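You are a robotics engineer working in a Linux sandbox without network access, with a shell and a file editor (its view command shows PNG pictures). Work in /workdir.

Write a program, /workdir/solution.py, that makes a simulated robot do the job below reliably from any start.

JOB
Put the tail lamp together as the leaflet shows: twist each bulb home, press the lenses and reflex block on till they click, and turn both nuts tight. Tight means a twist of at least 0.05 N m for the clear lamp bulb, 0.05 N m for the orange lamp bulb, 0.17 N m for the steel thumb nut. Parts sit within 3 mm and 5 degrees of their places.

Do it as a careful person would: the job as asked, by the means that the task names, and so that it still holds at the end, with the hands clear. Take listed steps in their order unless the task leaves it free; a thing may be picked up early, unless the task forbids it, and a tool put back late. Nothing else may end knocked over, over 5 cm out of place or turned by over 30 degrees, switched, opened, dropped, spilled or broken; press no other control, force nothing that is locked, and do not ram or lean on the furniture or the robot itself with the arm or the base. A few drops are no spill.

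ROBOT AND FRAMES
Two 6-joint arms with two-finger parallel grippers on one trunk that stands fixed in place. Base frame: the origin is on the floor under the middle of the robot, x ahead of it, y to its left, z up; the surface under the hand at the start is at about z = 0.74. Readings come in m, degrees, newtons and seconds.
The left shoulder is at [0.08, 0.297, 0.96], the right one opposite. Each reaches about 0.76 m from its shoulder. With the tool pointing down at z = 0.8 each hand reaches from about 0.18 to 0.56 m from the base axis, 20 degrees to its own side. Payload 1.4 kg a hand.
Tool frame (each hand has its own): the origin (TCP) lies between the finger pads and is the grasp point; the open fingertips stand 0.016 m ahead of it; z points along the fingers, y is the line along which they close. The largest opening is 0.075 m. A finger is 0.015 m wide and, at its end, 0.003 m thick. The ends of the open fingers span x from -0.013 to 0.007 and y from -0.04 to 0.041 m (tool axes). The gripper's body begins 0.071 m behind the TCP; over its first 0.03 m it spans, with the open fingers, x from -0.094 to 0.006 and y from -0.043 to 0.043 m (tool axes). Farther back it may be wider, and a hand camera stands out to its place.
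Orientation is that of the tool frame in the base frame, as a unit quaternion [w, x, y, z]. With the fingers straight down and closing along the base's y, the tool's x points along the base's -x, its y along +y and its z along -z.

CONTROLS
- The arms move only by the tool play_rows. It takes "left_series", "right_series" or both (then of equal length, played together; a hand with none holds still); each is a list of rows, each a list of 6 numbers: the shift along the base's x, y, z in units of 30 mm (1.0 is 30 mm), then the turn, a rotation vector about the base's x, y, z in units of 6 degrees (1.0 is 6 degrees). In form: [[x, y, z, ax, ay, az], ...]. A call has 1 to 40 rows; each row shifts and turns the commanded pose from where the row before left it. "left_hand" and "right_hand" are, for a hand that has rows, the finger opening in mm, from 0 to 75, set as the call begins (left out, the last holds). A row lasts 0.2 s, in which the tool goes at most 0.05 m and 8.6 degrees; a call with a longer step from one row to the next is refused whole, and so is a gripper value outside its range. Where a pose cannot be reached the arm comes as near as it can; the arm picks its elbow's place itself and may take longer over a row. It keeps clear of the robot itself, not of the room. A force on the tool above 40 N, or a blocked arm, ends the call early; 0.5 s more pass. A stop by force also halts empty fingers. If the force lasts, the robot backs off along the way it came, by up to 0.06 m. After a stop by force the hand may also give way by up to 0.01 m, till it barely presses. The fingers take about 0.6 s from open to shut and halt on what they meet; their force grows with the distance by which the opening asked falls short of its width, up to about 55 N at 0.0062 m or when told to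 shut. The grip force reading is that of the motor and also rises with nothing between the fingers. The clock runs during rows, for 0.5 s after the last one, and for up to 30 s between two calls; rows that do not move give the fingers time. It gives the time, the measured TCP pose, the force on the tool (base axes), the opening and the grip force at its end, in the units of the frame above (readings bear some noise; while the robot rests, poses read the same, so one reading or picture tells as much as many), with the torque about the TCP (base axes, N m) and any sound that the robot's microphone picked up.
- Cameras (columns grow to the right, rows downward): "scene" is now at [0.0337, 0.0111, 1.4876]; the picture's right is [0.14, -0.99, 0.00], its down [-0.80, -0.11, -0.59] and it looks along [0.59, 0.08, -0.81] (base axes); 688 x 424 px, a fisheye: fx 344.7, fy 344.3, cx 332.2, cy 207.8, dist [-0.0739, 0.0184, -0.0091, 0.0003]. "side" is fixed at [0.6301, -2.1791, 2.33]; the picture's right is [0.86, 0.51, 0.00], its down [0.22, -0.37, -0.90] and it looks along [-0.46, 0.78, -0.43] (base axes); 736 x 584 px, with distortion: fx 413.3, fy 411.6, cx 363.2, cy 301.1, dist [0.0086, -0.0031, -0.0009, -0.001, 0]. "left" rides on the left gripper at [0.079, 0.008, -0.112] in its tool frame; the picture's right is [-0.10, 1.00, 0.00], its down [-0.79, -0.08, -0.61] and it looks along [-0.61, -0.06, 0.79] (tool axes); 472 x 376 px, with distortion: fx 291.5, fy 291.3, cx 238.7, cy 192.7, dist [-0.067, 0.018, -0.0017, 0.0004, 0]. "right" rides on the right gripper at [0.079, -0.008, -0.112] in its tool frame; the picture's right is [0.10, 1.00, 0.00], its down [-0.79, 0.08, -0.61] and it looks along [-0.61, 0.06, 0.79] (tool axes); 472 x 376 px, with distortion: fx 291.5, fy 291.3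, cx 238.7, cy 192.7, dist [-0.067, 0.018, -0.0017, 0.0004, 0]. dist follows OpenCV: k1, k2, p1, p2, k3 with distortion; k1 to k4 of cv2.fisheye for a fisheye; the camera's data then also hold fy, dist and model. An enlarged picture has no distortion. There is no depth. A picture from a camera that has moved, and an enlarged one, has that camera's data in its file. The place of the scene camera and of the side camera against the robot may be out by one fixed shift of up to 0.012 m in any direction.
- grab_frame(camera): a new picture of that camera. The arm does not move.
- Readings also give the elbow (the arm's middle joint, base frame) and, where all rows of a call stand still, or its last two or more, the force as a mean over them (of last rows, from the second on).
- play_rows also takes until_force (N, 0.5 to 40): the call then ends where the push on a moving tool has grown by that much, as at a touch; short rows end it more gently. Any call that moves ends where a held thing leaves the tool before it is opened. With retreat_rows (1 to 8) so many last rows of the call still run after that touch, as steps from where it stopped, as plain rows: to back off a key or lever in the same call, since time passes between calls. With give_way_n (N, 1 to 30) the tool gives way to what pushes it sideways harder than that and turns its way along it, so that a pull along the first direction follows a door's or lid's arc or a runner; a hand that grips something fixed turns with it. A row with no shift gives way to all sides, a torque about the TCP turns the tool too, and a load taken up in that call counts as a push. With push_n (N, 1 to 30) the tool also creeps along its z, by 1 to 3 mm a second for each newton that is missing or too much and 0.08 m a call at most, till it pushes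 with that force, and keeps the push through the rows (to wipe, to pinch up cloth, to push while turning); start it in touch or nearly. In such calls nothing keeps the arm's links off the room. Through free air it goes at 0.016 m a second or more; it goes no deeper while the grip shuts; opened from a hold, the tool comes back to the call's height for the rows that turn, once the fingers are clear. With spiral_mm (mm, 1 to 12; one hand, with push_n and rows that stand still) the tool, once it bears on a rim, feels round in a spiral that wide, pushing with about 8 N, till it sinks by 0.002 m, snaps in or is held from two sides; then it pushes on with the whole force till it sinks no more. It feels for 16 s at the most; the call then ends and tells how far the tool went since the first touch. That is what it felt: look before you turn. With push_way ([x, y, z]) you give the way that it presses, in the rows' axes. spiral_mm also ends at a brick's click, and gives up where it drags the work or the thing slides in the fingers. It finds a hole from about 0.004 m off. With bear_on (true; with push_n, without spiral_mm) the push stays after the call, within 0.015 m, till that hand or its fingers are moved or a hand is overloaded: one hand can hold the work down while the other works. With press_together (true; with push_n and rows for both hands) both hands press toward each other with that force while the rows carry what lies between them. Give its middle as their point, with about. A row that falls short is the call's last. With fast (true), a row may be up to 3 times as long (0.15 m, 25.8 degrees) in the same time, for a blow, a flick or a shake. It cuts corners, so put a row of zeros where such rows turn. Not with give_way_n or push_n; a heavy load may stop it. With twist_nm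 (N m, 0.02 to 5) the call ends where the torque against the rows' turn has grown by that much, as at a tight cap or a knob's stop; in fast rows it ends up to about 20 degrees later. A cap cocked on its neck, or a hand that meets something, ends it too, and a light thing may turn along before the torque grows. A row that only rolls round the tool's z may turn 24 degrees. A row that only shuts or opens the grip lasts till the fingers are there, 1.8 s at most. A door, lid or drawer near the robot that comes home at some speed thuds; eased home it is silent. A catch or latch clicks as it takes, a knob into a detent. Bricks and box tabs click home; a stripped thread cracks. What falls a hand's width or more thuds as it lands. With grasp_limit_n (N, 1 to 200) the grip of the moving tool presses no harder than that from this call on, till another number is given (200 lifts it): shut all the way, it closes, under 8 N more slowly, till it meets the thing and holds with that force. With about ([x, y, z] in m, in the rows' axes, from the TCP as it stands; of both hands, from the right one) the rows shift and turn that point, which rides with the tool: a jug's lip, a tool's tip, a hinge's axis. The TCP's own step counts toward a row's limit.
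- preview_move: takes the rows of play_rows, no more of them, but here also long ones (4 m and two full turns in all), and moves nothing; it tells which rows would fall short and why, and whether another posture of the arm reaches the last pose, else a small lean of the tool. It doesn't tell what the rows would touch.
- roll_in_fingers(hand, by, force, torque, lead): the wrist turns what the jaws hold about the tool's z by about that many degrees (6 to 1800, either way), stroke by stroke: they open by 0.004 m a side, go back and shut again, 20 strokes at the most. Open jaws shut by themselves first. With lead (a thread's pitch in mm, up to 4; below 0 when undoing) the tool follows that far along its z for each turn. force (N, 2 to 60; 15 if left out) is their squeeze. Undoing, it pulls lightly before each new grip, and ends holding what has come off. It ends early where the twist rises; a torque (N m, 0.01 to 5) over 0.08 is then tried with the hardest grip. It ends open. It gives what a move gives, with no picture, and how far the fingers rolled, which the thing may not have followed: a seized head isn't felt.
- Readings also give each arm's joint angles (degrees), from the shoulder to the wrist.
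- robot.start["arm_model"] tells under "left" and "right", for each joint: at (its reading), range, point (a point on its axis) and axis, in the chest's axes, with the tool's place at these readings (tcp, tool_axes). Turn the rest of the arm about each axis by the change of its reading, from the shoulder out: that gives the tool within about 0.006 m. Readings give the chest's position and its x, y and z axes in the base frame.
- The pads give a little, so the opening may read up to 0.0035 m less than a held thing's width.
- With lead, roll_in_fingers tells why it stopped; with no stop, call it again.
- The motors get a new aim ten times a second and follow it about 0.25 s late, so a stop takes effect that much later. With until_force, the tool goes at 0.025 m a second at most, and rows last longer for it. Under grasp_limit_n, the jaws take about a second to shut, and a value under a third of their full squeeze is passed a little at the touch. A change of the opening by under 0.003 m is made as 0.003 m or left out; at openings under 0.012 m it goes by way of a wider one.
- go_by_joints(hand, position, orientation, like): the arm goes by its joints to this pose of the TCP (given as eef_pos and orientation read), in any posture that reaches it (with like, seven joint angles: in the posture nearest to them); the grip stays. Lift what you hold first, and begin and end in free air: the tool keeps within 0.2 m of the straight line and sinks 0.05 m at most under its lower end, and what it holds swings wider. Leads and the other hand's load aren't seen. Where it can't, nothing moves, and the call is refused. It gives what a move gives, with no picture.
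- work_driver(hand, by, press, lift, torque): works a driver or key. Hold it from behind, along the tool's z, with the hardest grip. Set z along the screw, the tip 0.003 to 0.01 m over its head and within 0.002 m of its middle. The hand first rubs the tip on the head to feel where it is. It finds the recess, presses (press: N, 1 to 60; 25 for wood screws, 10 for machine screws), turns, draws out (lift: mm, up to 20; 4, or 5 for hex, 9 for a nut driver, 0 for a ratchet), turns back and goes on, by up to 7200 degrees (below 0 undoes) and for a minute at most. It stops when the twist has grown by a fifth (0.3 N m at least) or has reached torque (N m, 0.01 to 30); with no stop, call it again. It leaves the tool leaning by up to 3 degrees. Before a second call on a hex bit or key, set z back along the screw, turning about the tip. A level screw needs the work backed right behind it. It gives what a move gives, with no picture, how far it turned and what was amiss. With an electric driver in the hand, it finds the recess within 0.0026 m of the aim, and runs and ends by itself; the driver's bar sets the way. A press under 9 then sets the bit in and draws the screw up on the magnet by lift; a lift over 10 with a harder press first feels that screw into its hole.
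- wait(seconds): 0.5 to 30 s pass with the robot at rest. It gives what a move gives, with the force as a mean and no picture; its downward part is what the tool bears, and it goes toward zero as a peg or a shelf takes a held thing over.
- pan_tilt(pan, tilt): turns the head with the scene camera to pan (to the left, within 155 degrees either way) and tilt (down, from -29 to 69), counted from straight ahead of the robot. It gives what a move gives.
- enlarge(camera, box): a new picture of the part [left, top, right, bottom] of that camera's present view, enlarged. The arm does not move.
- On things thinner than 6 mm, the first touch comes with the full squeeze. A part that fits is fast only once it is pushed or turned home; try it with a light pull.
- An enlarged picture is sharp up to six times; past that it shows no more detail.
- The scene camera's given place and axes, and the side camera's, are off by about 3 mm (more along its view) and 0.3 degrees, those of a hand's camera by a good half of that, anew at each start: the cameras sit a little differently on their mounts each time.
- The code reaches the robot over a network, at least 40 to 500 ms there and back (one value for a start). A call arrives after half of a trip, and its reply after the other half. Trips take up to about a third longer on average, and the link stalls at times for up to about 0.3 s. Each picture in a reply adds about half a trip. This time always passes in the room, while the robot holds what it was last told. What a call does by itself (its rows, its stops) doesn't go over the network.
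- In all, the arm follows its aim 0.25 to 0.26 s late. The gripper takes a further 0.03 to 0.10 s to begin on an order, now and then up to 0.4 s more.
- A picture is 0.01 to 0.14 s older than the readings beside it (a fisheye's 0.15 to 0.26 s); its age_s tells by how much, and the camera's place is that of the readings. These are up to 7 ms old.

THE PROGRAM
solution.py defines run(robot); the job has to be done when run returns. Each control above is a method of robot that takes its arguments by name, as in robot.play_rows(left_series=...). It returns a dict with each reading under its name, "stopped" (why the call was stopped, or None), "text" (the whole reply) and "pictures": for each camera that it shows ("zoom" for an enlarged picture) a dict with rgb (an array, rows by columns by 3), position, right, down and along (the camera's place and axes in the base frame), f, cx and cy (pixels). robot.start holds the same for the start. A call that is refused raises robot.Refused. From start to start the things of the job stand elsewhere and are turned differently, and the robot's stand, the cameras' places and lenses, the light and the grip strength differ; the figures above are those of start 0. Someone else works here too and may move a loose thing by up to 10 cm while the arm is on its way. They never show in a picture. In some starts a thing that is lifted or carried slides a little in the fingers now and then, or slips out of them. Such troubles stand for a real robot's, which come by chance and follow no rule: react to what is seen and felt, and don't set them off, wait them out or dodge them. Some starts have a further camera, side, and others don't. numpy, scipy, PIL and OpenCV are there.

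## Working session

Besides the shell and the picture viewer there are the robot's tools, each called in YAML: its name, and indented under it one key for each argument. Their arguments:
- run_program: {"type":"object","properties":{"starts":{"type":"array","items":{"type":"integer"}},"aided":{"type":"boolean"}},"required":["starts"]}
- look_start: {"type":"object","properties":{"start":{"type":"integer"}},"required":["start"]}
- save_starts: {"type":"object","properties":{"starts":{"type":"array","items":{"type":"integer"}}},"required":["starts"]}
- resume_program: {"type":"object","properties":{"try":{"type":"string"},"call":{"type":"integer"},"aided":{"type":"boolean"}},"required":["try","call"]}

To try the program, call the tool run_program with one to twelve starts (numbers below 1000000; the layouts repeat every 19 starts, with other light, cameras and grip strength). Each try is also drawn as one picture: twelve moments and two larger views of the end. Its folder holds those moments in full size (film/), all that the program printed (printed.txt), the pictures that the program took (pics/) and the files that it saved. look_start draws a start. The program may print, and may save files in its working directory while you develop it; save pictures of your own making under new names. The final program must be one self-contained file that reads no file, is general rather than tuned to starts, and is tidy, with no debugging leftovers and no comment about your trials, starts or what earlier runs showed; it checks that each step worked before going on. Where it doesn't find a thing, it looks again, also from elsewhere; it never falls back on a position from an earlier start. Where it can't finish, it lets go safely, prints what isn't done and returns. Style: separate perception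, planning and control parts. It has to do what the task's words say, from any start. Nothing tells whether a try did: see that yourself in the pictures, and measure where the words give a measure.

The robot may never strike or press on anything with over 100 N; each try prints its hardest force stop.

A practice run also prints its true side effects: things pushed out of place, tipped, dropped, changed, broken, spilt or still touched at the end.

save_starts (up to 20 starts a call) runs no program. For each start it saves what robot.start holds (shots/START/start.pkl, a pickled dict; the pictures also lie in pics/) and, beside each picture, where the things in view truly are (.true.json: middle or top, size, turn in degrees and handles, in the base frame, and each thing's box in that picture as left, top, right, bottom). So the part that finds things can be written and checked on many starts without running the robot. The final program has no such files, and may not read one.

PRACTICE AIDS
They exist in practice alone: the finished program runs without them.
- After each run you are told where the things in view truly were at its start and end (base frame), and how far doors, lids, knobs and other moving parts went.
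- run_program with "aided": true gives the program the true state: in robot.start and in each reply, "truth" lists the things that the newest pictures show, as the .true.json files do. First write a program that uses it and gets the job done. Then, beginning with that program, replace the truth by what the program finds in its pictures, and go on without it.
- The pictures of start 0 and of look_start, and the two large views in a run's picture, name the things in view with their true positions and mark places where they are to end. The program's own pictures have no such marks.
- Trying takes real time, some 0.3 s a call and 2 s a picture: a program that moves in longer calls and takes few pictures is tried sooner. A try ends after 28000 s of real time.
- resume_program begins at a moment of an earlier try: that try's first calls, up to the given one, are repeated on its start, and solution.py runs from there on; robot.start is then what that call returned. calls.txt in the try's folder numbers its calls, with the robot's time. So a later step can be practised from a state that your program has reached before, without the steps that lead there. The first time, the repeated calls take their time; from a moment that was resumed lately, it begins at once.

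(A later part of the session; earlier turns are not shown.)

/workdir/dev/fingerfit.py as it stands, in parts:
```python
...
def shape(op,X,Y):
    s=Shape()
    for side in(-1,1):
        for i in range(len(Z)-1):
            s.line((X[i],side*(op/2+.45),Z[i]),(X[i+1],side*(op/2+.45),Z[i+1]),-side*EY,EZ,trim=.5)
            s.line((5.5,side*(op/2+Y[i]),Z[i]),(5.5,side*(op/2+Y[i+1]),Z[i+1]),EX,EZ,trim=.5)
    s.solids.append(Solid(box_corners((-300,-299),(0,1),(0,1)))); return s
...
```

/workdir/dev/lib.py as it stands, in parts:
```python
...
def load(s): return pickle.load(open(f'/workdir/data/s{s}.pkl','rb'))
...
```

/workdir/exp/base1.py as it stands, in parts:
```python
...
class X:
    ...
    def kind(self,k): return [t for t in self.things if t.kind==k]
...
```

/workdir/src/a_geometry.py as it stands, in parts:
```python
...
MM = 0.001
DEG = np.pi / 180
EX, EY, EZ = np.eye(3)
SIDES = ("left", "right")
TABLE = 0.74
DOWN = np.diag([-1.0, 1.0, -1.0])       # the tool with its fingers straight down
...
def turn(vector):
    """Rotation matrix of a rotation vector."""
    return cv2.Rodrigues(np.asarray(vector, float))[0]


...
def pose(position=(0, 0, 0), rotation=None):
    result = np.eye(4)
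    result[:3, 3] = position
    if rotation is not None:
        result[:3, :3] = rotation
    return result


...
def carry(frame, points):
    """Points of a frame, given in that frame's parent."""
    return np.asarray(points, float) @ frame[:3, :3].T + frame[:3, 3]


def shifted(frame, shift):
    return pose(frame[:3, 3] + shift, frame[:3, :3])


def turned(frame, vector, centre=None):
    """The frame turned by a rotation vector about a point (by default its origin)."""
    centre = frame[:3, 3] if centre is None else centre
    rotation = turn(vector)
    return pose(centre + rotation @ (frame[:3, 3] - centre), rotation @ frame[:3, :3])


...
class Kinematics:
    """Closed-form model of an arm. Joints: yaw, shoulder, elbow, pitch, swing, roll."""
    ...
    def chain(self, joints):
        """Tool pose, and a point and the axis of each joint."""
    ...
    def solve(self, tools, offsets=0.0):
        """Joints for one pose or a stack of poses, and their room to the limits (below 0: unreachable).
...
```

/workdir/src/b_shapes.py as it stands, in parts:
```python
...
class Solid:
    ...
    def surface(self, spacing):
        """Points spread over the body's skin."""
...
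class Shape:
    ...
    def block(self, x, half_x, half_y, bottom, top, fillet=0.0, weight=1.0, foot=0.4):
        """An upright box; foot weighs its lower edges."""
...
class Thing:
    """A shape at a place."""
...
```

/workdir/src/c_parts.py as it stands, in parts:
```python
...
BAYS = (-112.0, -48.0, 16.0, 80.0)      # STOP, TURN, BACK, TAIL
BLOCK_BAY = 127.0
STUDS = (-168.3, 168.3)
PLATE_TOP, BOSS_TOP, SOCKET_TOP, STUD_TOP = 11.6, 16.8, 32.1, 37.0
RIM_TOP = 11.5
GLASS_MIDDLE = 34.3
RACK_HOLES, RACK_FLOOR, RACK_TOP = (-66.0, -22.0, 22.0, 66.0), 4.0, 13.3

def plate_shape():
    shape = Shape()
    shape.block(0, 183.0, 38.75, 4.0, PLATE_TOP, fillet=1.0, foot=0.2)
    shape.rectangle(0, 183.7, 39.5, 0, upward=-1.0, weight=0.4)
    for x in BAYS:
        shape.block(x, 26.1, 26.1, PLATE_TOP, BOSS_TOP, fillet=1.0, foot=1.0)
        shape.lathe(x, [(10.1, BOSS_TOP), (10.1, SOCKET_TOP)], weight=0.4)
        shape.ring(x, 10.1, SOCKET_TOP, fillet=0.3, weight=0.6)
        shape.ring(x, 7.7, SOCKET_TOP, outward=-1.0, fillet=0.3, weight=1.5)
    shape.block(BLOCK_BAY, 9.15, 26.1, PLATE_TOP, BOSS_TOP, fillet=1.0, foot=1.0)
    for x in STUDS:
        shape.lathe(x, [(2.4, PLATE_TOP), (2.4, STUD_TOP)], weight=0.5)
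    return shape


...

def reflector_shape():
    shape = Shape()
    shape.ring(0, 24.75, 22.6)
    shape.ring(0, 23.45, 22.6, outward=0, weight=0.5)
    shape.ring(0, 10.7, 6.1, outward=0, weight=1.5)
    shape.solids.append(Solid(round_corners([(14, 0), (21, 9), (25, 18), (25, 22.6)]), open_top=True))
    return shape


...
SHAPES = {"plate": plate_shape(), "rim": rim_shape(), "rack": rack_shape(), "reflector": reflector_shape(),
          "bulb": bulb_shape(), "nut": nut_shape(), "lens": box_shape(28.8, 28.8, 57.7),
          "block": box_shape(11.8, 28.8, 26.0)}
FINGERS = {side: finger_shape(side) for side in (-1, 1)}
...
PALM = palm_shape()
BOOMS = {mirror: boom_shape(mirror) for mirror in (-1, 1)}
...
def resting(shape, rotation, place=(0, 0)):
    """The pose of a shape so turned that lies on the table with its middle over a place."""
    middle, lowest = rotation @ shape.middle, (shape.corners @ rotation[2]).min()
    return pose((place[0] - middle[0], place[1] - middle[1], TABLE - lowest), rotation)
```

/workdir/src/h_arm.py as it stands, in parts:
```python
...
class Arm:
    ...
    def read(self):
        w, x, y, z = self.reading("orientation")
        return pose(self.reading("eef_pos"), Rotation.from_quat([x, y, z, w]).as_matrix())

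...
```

View /workdir/view/a.png

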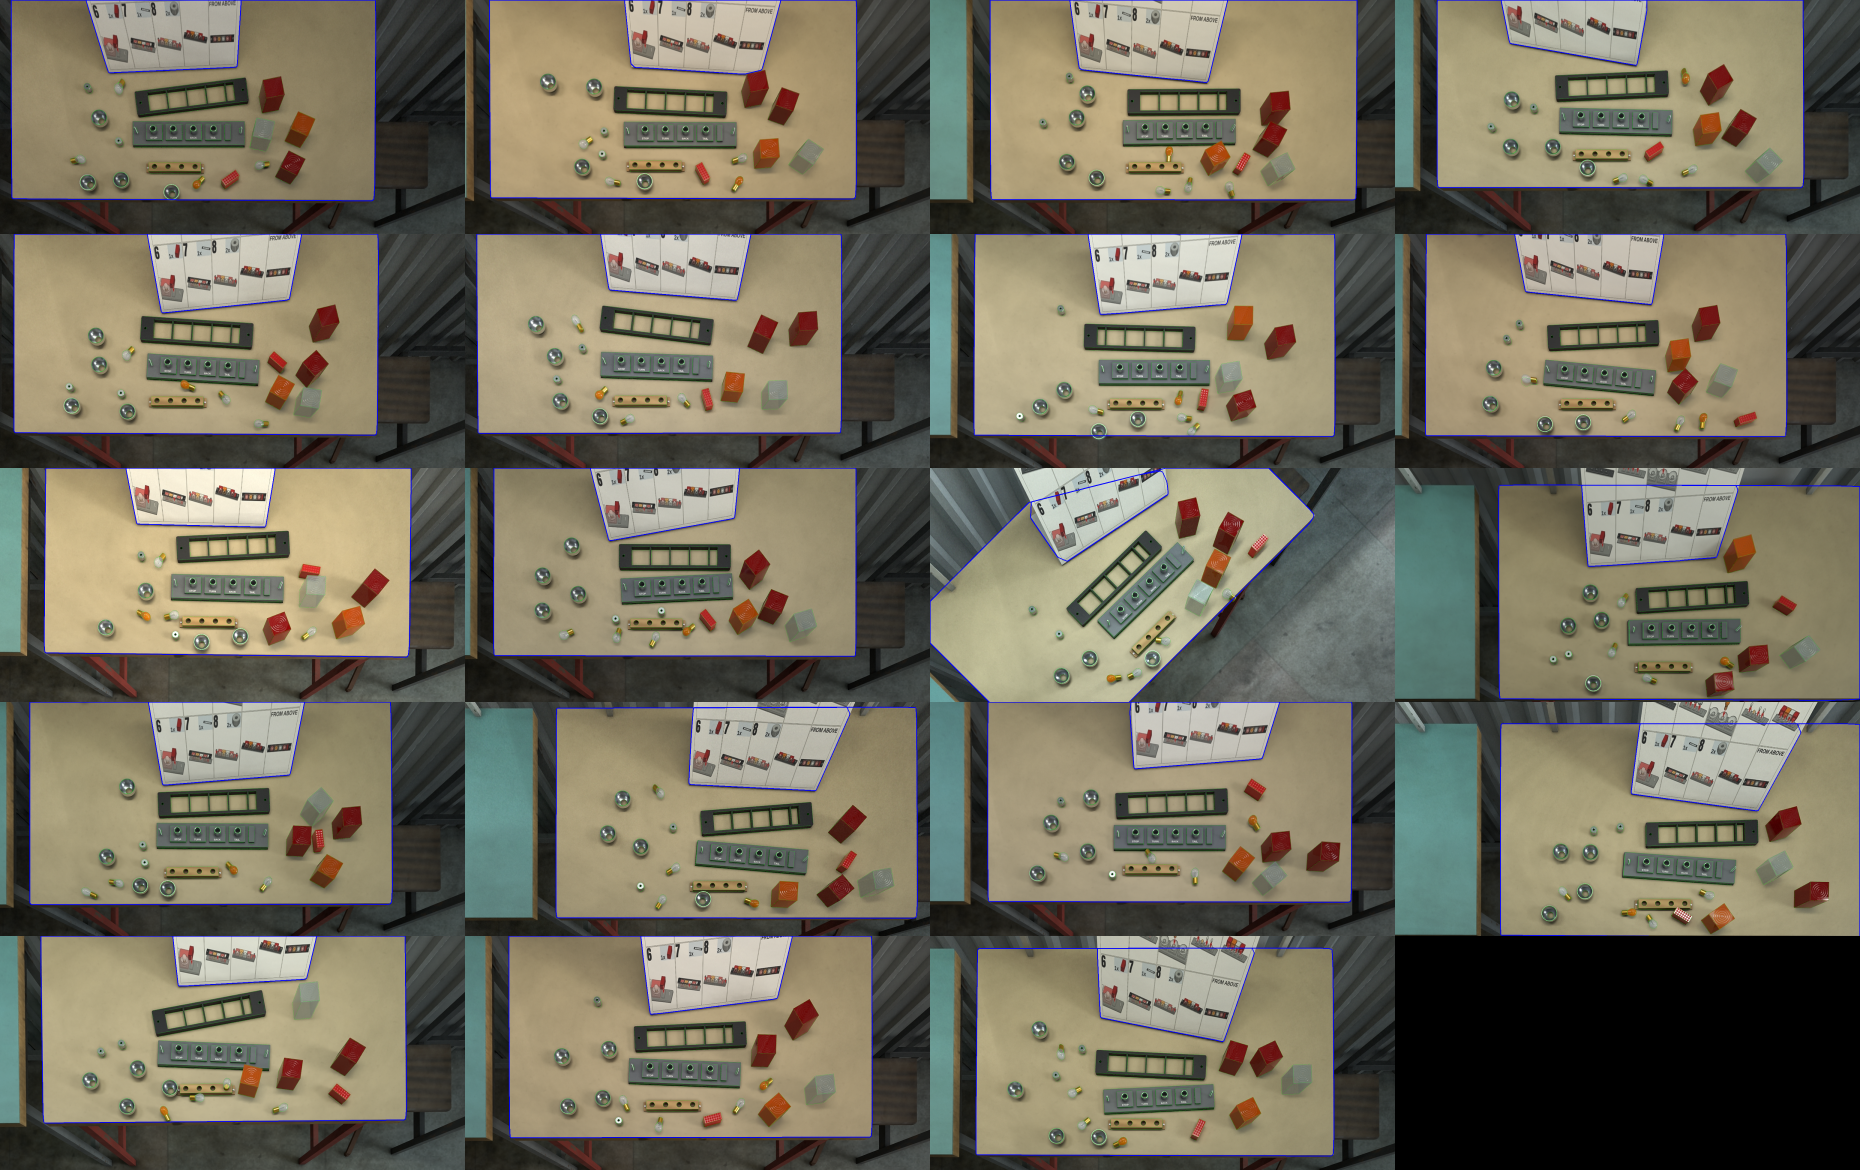

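```bash
cd /workdir && cat > src/f_bench.py <<'E'
# =============================================================================
# Planning: what is where, and what goes where
# =============================================================================


@dataclass(eq=False)
class Seat:
    """A part's place on the plate or in the rack. Heights are those of the part's foot."""
    name: str
    kind: str
    colour: str
    x: float
    height: float       # where the part comes to rest
    mouths: tuple       # where it can catch on its way down
    base: str = "plate"
    thing: Thing = None
    fast: bool = False


def lamp_steps():
    """The leaflet's steps in their order; the seats of one step may be filled in any order."""
    def seats(kind, places, height, *mouths):
        return [Seat(f"{name} {kind}", kind, colour, x * MM, height * MM, tuple(mouth * MM for mouth in mouths))
                for name, x, colour in places]

    def bays(*colours):
        return [place for place in zip(("STOP", "TURN", "BACK", "TAIL"), BAYS, colours) if place[2]]

    return [seats("reflector", bays(*["grey"] * 4), REFLECTOR_FOOT, SOCKET_TOP),
            seats("bulb", bays(None, "orange", None, None), BULB_FOOT, SOCKET_TOP),
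            seats("bulb", bays("clear", None, "clear", "clear"), BULB_FOOT, SOCKET_TOP),
            seats("lens", bays("red", "orange", "clear", "red"), PLATE_TOP + 1, REFLECTOR_FOOT + 22.6, BOSS_TOP),
            seats("block", [("reflex", BLOCK_BAY, "red")], PLATE_TOP + 1, BOSS_TOP),
            seats("rim", [("lamp", 0, "grey")], PLATE_TOP, PLATE_TOP + 57.7),
            seats("nut", zip(("left", "right"), STUDS, ["grey"] * 2), STUD_TOP - 7, STUD_TOP)]


def rack_seats():
    return [Seat("rack hole", "bulb", "any", x * MM, RACK_FLOOR * MM, (RACK_TOP * MM,), "rack") for x in RACK_HOLES]


class Bench:
    """All that is known about the table and the things on it."""

    def __init__(self):
        self.things = []
        self.table = self.leaflet = None        # outlines on the table's plane
        self.steps = lamp_steps()

    @property
    def seats(self):
        return [seat for step in self.steps for seat in step]

    def first(self, kind):
        return next((thing for thing in self.things if thing.kind == kind), None)

    @property
    def plate(self):
        return self.first("plate")

    @property
    def fitted(self):
        return [seat.thing for seat in self.seats if seat.thing]

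    @property
    def lamp(self):
        return [self.plate] + self.fitted if self.plate else []

    @property
    def loose(self):
        return [thing for thing in self.things if thing not in self.lamp]

    def missing(self):
        wanted = list(INVENTORY)
        for thing in self.things:
            wanted.remove((thing.kind, thing.colour))
        return wanted

    def place_of(self, seat):
        return self.first(seat.base).frame @ pose((seat.x, 0, seat.height))

    def forget(self, thing):
        self.things.remove(thing)
        for seat in self.seats:
            if seat.thing is thing:
                seat.thing, seat.fast = None, False


class Terrain:
    """How high things stand on each square millimetre, drawn with several margins around them."""

    LOW, SIZE = np.array([-0.45, -1.0]), np.array([1550, 2000])
    MARGINS = (0, 2, 4, 7, 11)
    CHEST = [(-0.2, -0.36), (0.15, -0.36), (0.15, 0.36), (-0.2, 0.36)]

    def __init__(self, bench, without=()):
        blocks = [(205, np.array(self.CHEST))] + ([] if bench.leaflet is None else [(240, bench.leaflet)])
        for thing in bench.things:
            if thing not in without:
                bodies = [carry(thing.frame, solid.corners) for solid in thing.shape.solids]
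                blocks += [((corners[:, 2].max() - TABLE) / MM, corners[:, :2]) for corners in bodies]
        self.heights = np.zeros((len(self.MARGINS), *self.SIZE), np.uint8)
        for top, corners in sorted(blocks, key=lambda block: block[0]):
            outline = cv2.convexHull(np.round((corners - self.LOW)[:, ::-1] / MM * 16).astype(np.int32))
            for layer, margin in zip(self.heights, self.MARGINS):
                cv2.fillConvexPoly(layer, outline, round(top + margin), shift=4)
                if margin:
                    cv2.polylines(layer, [outline], True, round(top + margin), 2 * margin, shift=4)

    def headroom(self, points, levels):
        """How far each point lies above the things, with the margin of its level."""
        cells = np.clip(((points[..., :2] - self.LOW) / MM + 0.5).astype(np.int32), 0, self.SIZE - 1)
        return points[..., 2] - TABLE - self.heights[levels, cells[..., 0], cells[..., 1]] * MM

    def crowding(self, tools, opening, mirror):
        """For each pose of the hand: 0 where it has plenty of room, up to infinity where it touches."""
        skin, levels = hand_skin(opening, mirror)
        points = skin @ tools[:, :3, :3].transpose(0, 2, 1) + tools[:, None, :3, 3]
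        cost = np.where((points[..., 2] < TABLE + (1 + 2.5 * levels) * MM).any(1), np.inf, 0.0)
        for extra, price in enumerate((np.inf, 1.5, 0.7)):
            cost[(self.headroom(points, levels + extra) < 0).any(1)] += price
        return cost


@functools.cache
def skin_of(shape, *spacings):
    """Points on each solid of a shape; the last spacing holds for all further solids."""
    return [solid.surface(spacings[min(index, len(spacings) - 1)] * MM) for index, solid in enumerate(shape.solids)]


def hand_skin(opening, mirror):
    """Points on the hand in tool axes, and the level of margin that each needs."""
    groups = [(points + EY * side * opening / 2, int(index > 1)) for side in (-1, 1)
              for index, points in enumerate(skin_of(FINGERS[side], 4, 5, 9, 14))]
    groups += [(points, 2) for points in skin_of(PALM, 22, 40) + skin_of(BOOMS[mirror], 12, 9)]
    return (np.vstack([points for points, _ in groups]),
            np.concatenate([np.full(len(points), level) for points, level in groups]))
E
cat > src/g_plan.py <<'E'
# =============================================================================
# Planning: grasps, the way of a part to its seat, and the arm's paths
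# =============================================================================

WIDEST = 0.075
GAPS = ((15 * MM, 0.0), (8 * MM, 0.8))      # how much wider than a part the fingers open, and the cost of that
HOP_COST = 3.0


@dataclass(eq=False)
class Grasp:
    """A way to hold a part: the tool's poses in the part's frame, all alike by the part's symmetry."""
    tools: np.ndarray
    width: float
    cost: float = 0.0
    seats: bool = True      # whether the part can be seated while so held


def leaning(point, bearing, lean, pad=(0, 0, 0)):
    """The tool, leant from the vertical towards a bearing, with a spot of its pads at a point."""
    return pose(point, turn(EZ * bearing) @ turn(-EY * lean) @ DOWN) @ pose(np.negative(pad))


def fingertips_at(point, bearing, lean):
    """The tool with its lowest corner as high as a point and the end of its pads right above that."""
    lowest = max(9 * np.cos(lean) + x * np.sin(lean) for x in (-3, 7.5)) * MM
    return leaning(np.add(point, EZ * lowest), bearing, lean, PAD)


@functools.cache
def grasps_of(kind):
    def around(tool, count, cants=(0,)):
        return np.array([pose(rotation=turn(EZ * 2 * np.pi * step / count))
                         @ turned(tool, np.cross(tool[:3, 1], EZ) * cant * DEG)
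                         for step in range(count) for cant in cants])

    leans = np.arange(-20, 51, 5) * DEG
    if kind == "bulb":
        return [Grasp(around(leaning(EZ * GLASS_MIDDLE * MM, 0, lean, PAD), 36), 25 * MM, seats=abs(lean) < 1)
                for lean in np.r_[-130:-50:10, -50:51:5, 60:131:10] * DEG]
    if kind == "reflector":
        return [Grasp(around(leaning(EZ * 18 * MM, 0, lean, PAD), 36), 49.5 * MM) for lean in leans]
    if kind == "nut":
        return [Grasp(around(fingertips_at(EZ * 3 * MM, 0, lean), 36), 21 * MM) for lean in leans]
    if kind == "lens":
        return [Grasp(around(fingertips_at(EZ * 44 * MM, 0, lean), 4), 57.6 * MM) for lean in leans]
    if kind == "block":
        return [Grasp(around(fingertips_at(EZ * 11 * MM, bearing * DEG, lean), 2, (0, -4, 4)), width * MM)
                for bearing, width in ((0, 57.6), (90, 23.6)) for lean in leans]
    return [Grasp(around(fingertips_at(np.array([x, -side * back, 2]) * MM, side * 90 * DEG, lean), 1),
                  width * MM, back / 25, seats=x > 150)
            for x, width in ((161.3, 42.9), (-162.3, 40.9)) for side in (-1, 1) for back in (0, 18) for lean in leans]


def reach_cost(arm, tools):
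    """How awkward each pose is for an arm that comes down to it from above; infinite out of reach."""
    raised = tools.copy()
    raised[..., 2, 3] += 0.07
    joints, room = arm.solve(tools)
    room = np.minimum(room, arm.solve(raised)[1])
    slant = np.arccos(np.clip(-tools[..., 2, 2], -1, 1))
    cost = (3 * np.exp(-np.maximum(room, 0) / (4 * DEG)) + (slant / (45 * DEG)) ** 2
            + 0.3 * (joints[..., 5] / (90 * DEG)) ** 2)
    return np.where(room > 1 * DEG, cost, np.inf)


def free_places(bench, terrain, thing):
    """Poses on bare table in which a part could be put down on its way."""
    tilt = LIES[thing.kind][0][0]
    headings = {"bulb": range(0, 360, 15), "lens": range(0, 90, 15), "block": range(0, 180, 20),
                "rim": range(0, 360, 15)}.get(thing.kind, [0])
    spots = np.array(list(itertools.product(np.arange(0.24, 0.68, 0.04), np.arange(-0.7, 0.7, 0.04), [0])))
    edges = ConvexHull(bench.table).equations
    skin = np.vstack(skin_of(thing.shape, 14))
    places = []
    for angle in headings:
        frame = resting(thing.shape, turn(EZ * angle * DEG) @ turn(EY * tilt * DEG))
        points = spots[:, None] + carry(frame, skin) * [1, 1, 0] + EZ * (TABLE + MM / 2)
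        free = (terrain.headroom(points, -1) > 0).all(1)
        free[free] = (points[free][..., :2] @ edges[:, :2].T + edges[:, 2] < -0.03).all((1, 2))
        places += [shifted(frame, spot) for spot in spots[free]]
    return places


@dataclass
class Hop:
    """One pick and one placement: into a seat, or (with no seat) onto the table."""
    cost: float
    thing: Thing
    arm: "Arm"
    grasp: Grasp
    take: np.ndarray        # the tool in the part's frame as it is picked up
    opening: float
    seat: Seat
    place: np.ndarray
    leave: np.ndarray       # the tool in the frame of the place


class Router:
    """Finds the cheapest chain of hops that brings a part into one of some seats.

    A stop is a place of the part, a hold is an arm with a grasp. Room for the hand is looked
    at only for the stops that a cheapest chain would use."""

    def __init__(self, bench, arms, thing, seats, shunned=()):
        self.thing, self.terrain = thing, Terrain(bench, [thing])
        self.holds = [(arm, grasp) for arm in arms for grasp in grasps_of(thing.kind)]
        rack = [seat for seat in rack_seats() if thing.kind == "bulb" and bench.first("rack")
                and self.terrain.headroom(carry(bench.place_of(seat), EZ * 0.02), 0) > 0]
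        table = free_places(bench, self.terrain, thing)
        self.seats = [None, *seats, *rack] + [None] * len(table)
        self.places = np.array([thing.frame] + [bench.place_of(seat) for seat in (*seats, *rack)] + table)
        self.goals = 1 + np.arange(len(seats))
        self.costs = np.stack([self._reach(arm, grasp) for arm, grasp in self.holds], axis=1)
        self.costs[1:1 + len(seats) + len(rack), [not grasp.seats for _, grasp in self.holds]] = np.inf
        self.shunned, self.details = shunned, {}

    def _reach(self, arm, grasp):
        rows = np.einsum("pi,tij->ptj", self.places[:, 2, :3], grasp.tools[:, :3, :3])
        stops, ways = np.nonzero((np.abs(rows[..., 1]) < 0.2) & (rows[..., 2] < -0.6))
        costs = np.full(rows.shape[:2], np.inf)
        costs[stops, ways] = reach_cost(arm, self.places[stops] @ grasp.tools[ways])
        return costs.min(1) + grasp.cost

    def _examine(self, stop):
        """Replaces the hopeful costs at a stop by the true ones."""
        self.details[stop] = {}
        for index in np.flatnonzero(np.isfinite(self.costs[stop])):
            arm, grasp = self.holds[index]
            tools = self.places[stop] @ grasp.tools
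            reach = reach_cost(arm, tools) + grasp.cost + 8 * np.abs(tools[:, 2, 1])
            for tool in self.shunned:
                reach += 2 * (np.abs(tools - tool).max((1, 2)) < 0.25)
            ways = np.flatnonzero(np.isfinite(reach) & (np.abs(tools[:, 2, 1]) < 0.2))
            options = [(np.inf, 0, 0)]
            for gap, price in ((3 * MM, 0.0),) if stop in self.goals else GAPS:
                opening = min(grasp.width + gap, WIDEST)
                costs = reach[ways] + price + self.terrain.crowding(tools[ways], opening, arm.mirror)
                options += zip(costs, ways, itertools.repeat(opening))
            self.costs[stop, index], *self.details[stop][index] = min(options)

    def _cheapest_chain(self):
        """Cost, stops and first hold of the cheapest chain by the costs known so far."""
        remaining = np.full(len(self.places), np.inf)
        remaining[self.goals] = 0
        for _ in range(4):
            leaving = self.costs + remaining[:, None]
            taking = self.costs + leaving.min(0) + HOP_COST
            remaining = np.minimum(remaining, taking.min(1))
        stops = [0]
        while stops[-1] not in self.goals and np.isfinite(remaining[0]):
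            stops.append(leaving[:, taking[stops[-1]].argmin()].argmin())
        return remaining[0], stops, taking[0].argmin()

    def first_hop(self, limit=np.inf):
        """The first hop of the cheapest chain, or None if none costs less than the limit."""
        while True:
            cost, self.chain, index = self._cheapest_chain()
            if cost >= limit:
                return None
            fresh = [stop for stop in self.chain if stop not in self.details]
            if not fresh:
                break
            for stop in fresh:
                self._examine(stop)
        stop, (arm, grasp) = self.chain[1], self.holds[index]
        (take, opening), (leave, _) = self.details[0][index], self.details[stop][index]
        return Hop(cost, self.thing, arm, grasp, grasp.tools[take], opening,
                   self.seats[stop], self.places[stop], grasp.tools[leave])


def plan_hop(bench, arms, seats, shunned=()):
    """The next hop for whichever loose part is most easily brought into one of these seats."""
    best = None
    for thing in bench.loose:
        fitting = [seat for seat in seats if (seat.kind, seat.colour) == (thing.kind, thing.colour)]
        if fitting:
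            best = Router(bench, arms, thing, fitting, shunned).first_hop(best.cost if best else np.inf) or best
    return best


@dataclass
class Stroke:
    """A clockwise turn of the hand about an upright axis, from one bearing to a lower one."""
    cost: float
    arm: "Arm"
    lean: float
    start: float
    end: float


def twisting_tool(thing, bearing, lean):
    if thing.kind == "bulb":
        return leaning(thing.position + EZ * GLASS_MIDDLE * MM, bearing, lean, PAD)
    return fingertips_at(thing.position + EZ * 3 * MM, bearing, lean)


def plan_stroke(bench, arms, thing, opening, wanted):
    """The best stroke for twisting a seated part; it need not be longer than wanted."""
    terrain, step = Terrain(bench, [thing]), 4 * DEG
    bearings, strokes = np.arange(-np.pi, np.pi, step), []
    for arm, lean in itertools.product(arms, np.arange(0, 46, 5) * DEG):
        tools = np.array([twisting_tool(thing, bearing, lean) for bearing in bearings])
        reach = reach_cost(arm, tools)
        tools[:, 2, 3] += 3 * MM
        costs = reach + terrain.crowding(tools, opening, arm.mirror)
        for count in range(6, int(wanted / step) + 2):
            worst = ndimage.maximum_filter1d(costs, count, mode="constant", cval=np.inf, origin=-(count // 2))
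            first = worst.argmin()
            cost = worst[first] + 3 * wanted / ((count - 1) * step) + abs(lean - 14 * DEG)
            strokes.append(Stroke(cost, arm, lean, bearings[first] + (count - 1) * step, bearings[first]))
    return min((stroke for stroke in strokes if np.isfinite(stroke.cost)), key=lambda s: s.cost, default=None)


def plan_press(bench, arms, thing, point):
    """The arm and pose for pressing down on a point of a part with shut fingers."""
    terrain, options = Terrain(bench, [thing]), []
    tools = np.array([leaning(point, bearing * DEG, lean * DEG, FINGERTIP)
                      for bearing in range(-120, 121, 10) for lean in range(5, 46, 5)])
    for arm in arms:
        lever = np.linalg.norm((tools[:, :3, :3] @ [0.044, 0, 0.25])[:, :2], axis=1)
        costs = reach_cost(arm, tools) + terrain.crowding(tools, 0.0, arm.mirror) + 20 * lever
        options.append((costs.min(), arm, tools[costs.argmin()]))
    cost, arm, tool = min(options, key=lambda option: option[0])
    return (arm, tool) if np.isfinite(cost) else None
E
python3 - <<'E'
s=open('/workdir/src/c_parts.py').read()
s=s.replace("RIM_TOP = 11.5\n","REFLECTOR_FOOT, BULB_FOOT = 17.6, 20.0\nRIM_TOP = 11.5\n")
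s=s.replace("\n\ndef plate_shape","\n# Spots of the fingers in tool axes: where they hold a part, and where they press on one.\nPAD = np.array([-1.0, 0, 7.0]) * MM\nFINGERTIP = np.array([4.0, 0, 16.0]) * MM\n\n\ndef plate_shape",1)
open('/workdir/src/c_parts.py','w').write(s)
E
cat > dev/plan_test.py <<'E'
exec(open('/workdir/dev/lib.py').read())
class A:
    def __init__(s,side): s.side=side; s.kinematics=Kinematics(side); s.mirror=s.kinematics.mirror; s.solve=s.kinematics.solve; s.forward=s.kinematics.forward
def lean(T): return round(float(np.arctan2(-T[2,0],-T[2,2])/DEG))
def bench_of(s):
    W=pickle.load(open(f'/workdir/data/w{s}.pkl','rb')); b=Bench(); b.table=W['table']; b.leaflet=W['leaflet']; b.things=[Thing(k,SHAPES[k],F,colour=c) for k,c,F in W['things']]; return b
arms=[A(s) for s in SIDES]
if __name__=='__main__':
  for s in [int(a) for a in sys.argv[1:]] or range(19):
    b=bench_of(s); out=[]; t0=time.time(); n=0; tm=0
    for step in b.steps:
        out.append('|'+step[0].kind[:3])
        while any(not x.thing for x in step):
            t1=time.time(); h=plan_hop(b,arms,[x for x in step if not x.thing]); tm=max(tm,time.time()-t1)
            if h is None:
                out.append('NONE')
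                x=[x for x in step if not x.thing][0]; c=[t for t in b.loose if (t.kind,t.colour)==(x.kind,x.colour)]
                if not c: break
                t=c[0]; t.frame=b.place_of(x)
            else:
                n+=1; t=h.thing; x=h.seat; out.append('%s%d>%d%s'%(h.arm.side[0].upper(),lean(t.frame@h.take),lean(h.place@h.leave),'t' if not x else 'k' if x.base=='rack' else '(%.0f)'%(h.cost-3))); t.frame=h.place
            if x and x.base=='plate':
                x.thing=t
                if t.kind in('bulb','nut'):
                    if t.kind=='nut': t.frame=shifted(t.frame,-EZ*.006)
                    k=plan_stroke(b,arms,t,.033 if t.kind=='bulb' else .029,(100 if t.kind=='bulb' else 200)*DEG); out[-1]+='~%s%d/%d'%(k.arm.side[0],round((k.start-k.end)/DEG),round(k.lean/DEG)) if k else '~NONE'
                if t.kind in('lens','block'):
                    k=plan_press(b,arms,t,carry(t.frame,EZ*t.shape.corners[:,2].max())); out[-1]+='!%s%d'%(k[0].side[0],lean(k[1])) if k else '!NONE'
    print(s,'%.0fs/%.0f'%(time.time()-t0,tm),n,*out,flush=True)
E
(timeout 550 python3 dev/plan_test.py 0 1 2 3 4 5 6 7 8 > /tmp/a.txt 2>&1 & timeout 550 python3 dev/plan_test.py 9 11 12 13 14 15 16 17 18 10 > /tmp/b.txt 2>&1; wait); cat /tmp/a.txt /tmp/b.txt
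```

```text
0 15s/4 17 |ref L15>15(0) L20>20(0) L25>25(1) L30>30(1) |bul L40>-40(2)~l100/25 |bul L45>-35(2)~l100/20 L45>-35(2)~l100/35 L35>-45(3)~r100/40 |len R35>35(1)!r30 R50>50(4)!l25 R15>15t L35>35(2)!l20 R35>35t L35>35(2)!l5 |blo R-10>-10(2)!r25 |rim NONE |nut L10>10(1)~l76/45 L45>45(2)~r140/30
1 16s/4 17 |ref L20>20(0) R20>20(0) L40>40(2) L45>45(2) |bul R0>0t R-35>45(2)~l100/35 |bul L40>-40(2)~l100/25 L-35>45(3)~r100/35 R30>-50(4)~r100/25 |len R25>25(1)!r20 R35>35(2)!l25 R40>40(2)!r25 R50>50(5)!l20 |blo R-5>-5(1)!r15 |rim NONE |nut L-5>-5(1)~l92/40 L15>15t R15>15(0)~r200/10
2 19s/4 18 |ref R25>25(1) L30>30(1) L40>40(2) L50>50(3) |bul R10>10t R-35>45(2)~r100/30 |bul R40>-40(2)~r100/20 L35>-45(3)~r100/40 R10>10t R-35>45(2)~r100/25 |len R20>20(0)!r15 R25>25(1)!r25 R-5>-5(2)!r20 R45>45(3)!r30 |blo R-5>-5(1)!r15 |rim NONE |nut L35>35(1)~l88/45 L50>50t R15>15(0)~r200/10
3 16s/4 17 |ref R30>30(1) L30>30(1) L40>40(2) L45>45(2) |bul NONE~l80/45 |bul R-30>50(3)~r100/40 L40>-40(3)~l100/45 R0>0t R-35>45(3)~r96/45 |len R30>30(1)!r30 R45>45(2)!l40 R40>40(4)!r35 R50>50t L35>35(4)!l35 |blo R45>45(4)!r30 |rim NONE |nut L30>30(2)~l72/45 L30>30t R25>25(1)~r124/35
4 15s/4 16 |ref L20>20(0) L20>20(1) L30>30(1) L35>35(1) |bul L40>-40(5)~l100/30 |bul L40>-40(2)~l100/20 R40>-40(2)~r100/30 L40>-40(3)~l100/40 |len R25>25(1)!r25 R45>45(2)!l30 L50>50(3)!l25 R40>40t L-20>-20(2)!l20 |blo R45>45(2)!r15 |rim NONE |nut L-5>-5(1)~l84/40 L45>45(2)~r200/10
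5 19s/4 18 |ref L15>15(0) L20>20(1) L25>25(1) L40>40(2) |bul L40>-40(2)~l100/25 |bul R40>-40(3)~r100/35 R10>10t L40>-40(2)~l100/20 L50>50t L-35>45(2)~l96/35 |len R35>35(1)!r30 R50>50(3)!l25 R35>35t L20>20(1)!l20 L50>50(5)!l20 |blo R-15>-15(1)!r20 |rim NONE |nut L-5>-5(1)~l84/40 L45>45(2)~r140/30
6 15s/4 16 |ref R15>15(0) L25>25(1) R20>20(1) L30>30(1) |bul L40>-40(2)~r96/40 |bul L40>-40(2)~l100/30 L-35>45(3)~r100/30 R-30>50(3)~r100/20 |len R20>20(1)!r20 R35>35(2)!r25 R45>45(2)!l25 R45>45(3)!r30 |blo R5>5(1)!r15 |rim NONE |nut L-10>-10(1)~l92/40 L50>50t R15>15(0)~r200/10
7 18s/4 18 |ref L15>15(0) R20>20(0) L20>20(1) L25>25(1) |bul R0>0t L40>-40(2)~l100/25 |bul L40>-40(2)~l100/20 R-30>50(3)~r100/25 R20>20t L40>-40(2)~l100/35 |len R20>20(1)!r20 R35>35(2)!l25 R45>45(3)!l20 R45>45t L-10>-10(1)!l15 |blo R-15>-15(1)!r10 |rim NONE |nut L35>35(2)~l88/40 L45>45(2)~r200/10
8 16s/4 18 |ref R30>30(1) L35>35(1) L40>40(2) L45>45(3) |bul L0>0t L-35>45(3)~r76/45 |bul L45>-35(4)~l96/45 R50>-30(5)~r100/40 R0>0t R-35>45(3)~r96/45 |len R30>30(1)!r30 R45>45(2)!r40 R35>35(4)!r35 R30>30t L40>40(4)!l35 |blo R45>45(4)!r30 |rim NONE |nut R30>30(1)~r128/35 L45>45(2)~l68/45
9 17s/4 17 |ref L30>30(1) L35>35(2) L45>45(2) L50>50(4) |bul R0>0t R-30>50(3)~l92/45 |bul L40>-40(2)~l96/40 L-30>50(3)~r80/45 L10>10t L-30>50(3)~r84/40 |len R35>35(1)!r35 R50>50(3)!l35 R40>40(4)!r40 R35>35t L45>45(5)!l30 |blo NONE!r30 |rim NONE |nut R30>30(1)~r112/40 L25>25(2)~l76/45
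11 24s/5 18 |ref R0>0(0) R20>20(0) R30>30(1) L35>35(1) |bul R0>0t R45>-35(2)~r100/10 |bul R40>-40(2)~r100/10 R45>-35(2)~r100/10 R20>20t L-35>45(2)~r100/10 |len R0>0(0)!r5 R5>5(0)!r5 R5>5(0)!r5 R45>45(3)!r5 |blo R25>25t R0>0(0)!r10 |rim NONE |nut R20>20(0)~r196/10 L30>30(1)~r100/0
12 19s/4 19 |ref L20>20(1) L30>30(1) L35>35(1) L45>45(2) |bul R0>0t L40>-40(2)~l96/35 |bul L35>-45(2)~l100/30 L-30>50(3)~r100/40 R0>0t R-35>45(2)~r100/30 |len R25>25(1)!r25 R45>45(2)!l30 R50>50(3)!r30 R25>25t L-20>-20(2)!l25 |blo R-15>-15(1)!r20 |rim NONE |nut L-10>-10(1)~l88/45 L15>15t R20>20(0)~r148/25
13 17s/5 16 |ref R0>0(0) R35>35(2) L40>40(2) L40>40t R25>25(1) |bul R0>0t R45>-35(2)~r100/10 |bul R35>-45(2)~r100/10 R35>-45(2)~r100/15 NONE~r100/10 |len R5>5(0)!r5 R5>5(0)!r5 R10>10(0)!r5 R30>30(1)!r5 |blo R0>0(1)!r10 |rim NONE |nut R20>20(0)~r200/10 L35>35(2)~r92/5
14 17s/4 17 |ref L25>25(1) L35>35(1) L45>45(2) L50>50(4) |bul R20>20t R-35>45(2)~r100/30 |bul L-35>45(3)~l100/40 R35>-45(4)~r100/15 R0>0t R-30>50(2)~r100/20 |len R15>15(0)!r5 R25>25(1)!r25 R-5>-5(1)!r20 R45>45(3)!l30 |blo R45>45(3)!r10 |rim NONE |nut R20>20(0)~r200/10 L35>35(1)~l92/45
15 24s/5 17 |ref R10>10(0) R25>25(1) R25>25(1) L35>35(1) |bul R40>-40(2)~r100/10 |bul L-35>45(2)~r100/10 R0>0t R40>-40(2)~r100/10 R0>0t R-35>45(2)~r100/10 |len R0>0(0)!r5 R10>10(0)!r5 R5>5(0)!r5 R40>40(2)!r5 |blo R5>5(1)!r10 |rim NONE |nut R35>35(1)~r200/10 L35>35(1)~r92/5
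16 16s/4 16 |ref L30>30(1) R35>35(1) L40>40(2) L45>45(2) |bul L0>0t L-35>45(2)~l84/45 |bul R30>30(2)~r100/40 R-30>50(3)~r92/45 NONE~l100/45 |len R35>35(1)!r30 L45>45(2)!l40 R25>25t L40>40(4)!l35 NONE!r35 |blo R45>45(3)!r30 |rim NONE |nut L30>30(2)~l64/40 L30>30t R25>25(1)~r128/40
17 19s/4 15 |ref L20>20(1) L30>30(1) L35>35(1) L45>45(2) |bul R35>-45(4)~l100/40 |bul L35>-45(2)~l100/30 L0>0t R45>-35(2)~r100/25 R0>0t R-35>45(2)~r100/35 |len R25>25(1)!r20 R35>35(2)!l30 R40>40(2)!r25 NONE!l25 |blo R-5>-5(1)!r15 |rim NONE |nut L-10>-10(1)~l88/40 NONE~r200/10
18 17s/4 17 |ref L10>10(0) L20>20(0) L25>25(1) L40>40(2) |bul R40>-40(2)~r100/15 |bul L40>-40(2)~l100/15 L35>-45(2)~r100/15 L40>-40k R5>5(0)~r100/10 |len R15>15(0)!r5 R20>20(1)!r5 R25>25(1)!r5 R30>30(1)!l5 |blo R5>5(0)!r10 |rim NONE |nut L10>10(0)~l112/40 L30>30t R5>5(0)~r200/10
10 16s/4 13 |ref L15>15(0) L30>30(1) R40>40(2) NONE |bul L35>-45(2)~l100/40 |bul R35>-45(3)~l100/20 R-35>45(2)~r68/45 R30>30t L-30>50(2)~r88/45 |len R35>35(2)!l30 R40>40(4)!r40 NONE!l20 NONE!r40 |blo NONE!r45 |rim NONE |nut L-10>-10(0)~l128/45 L5>5t R50>50(3)~NONE
```

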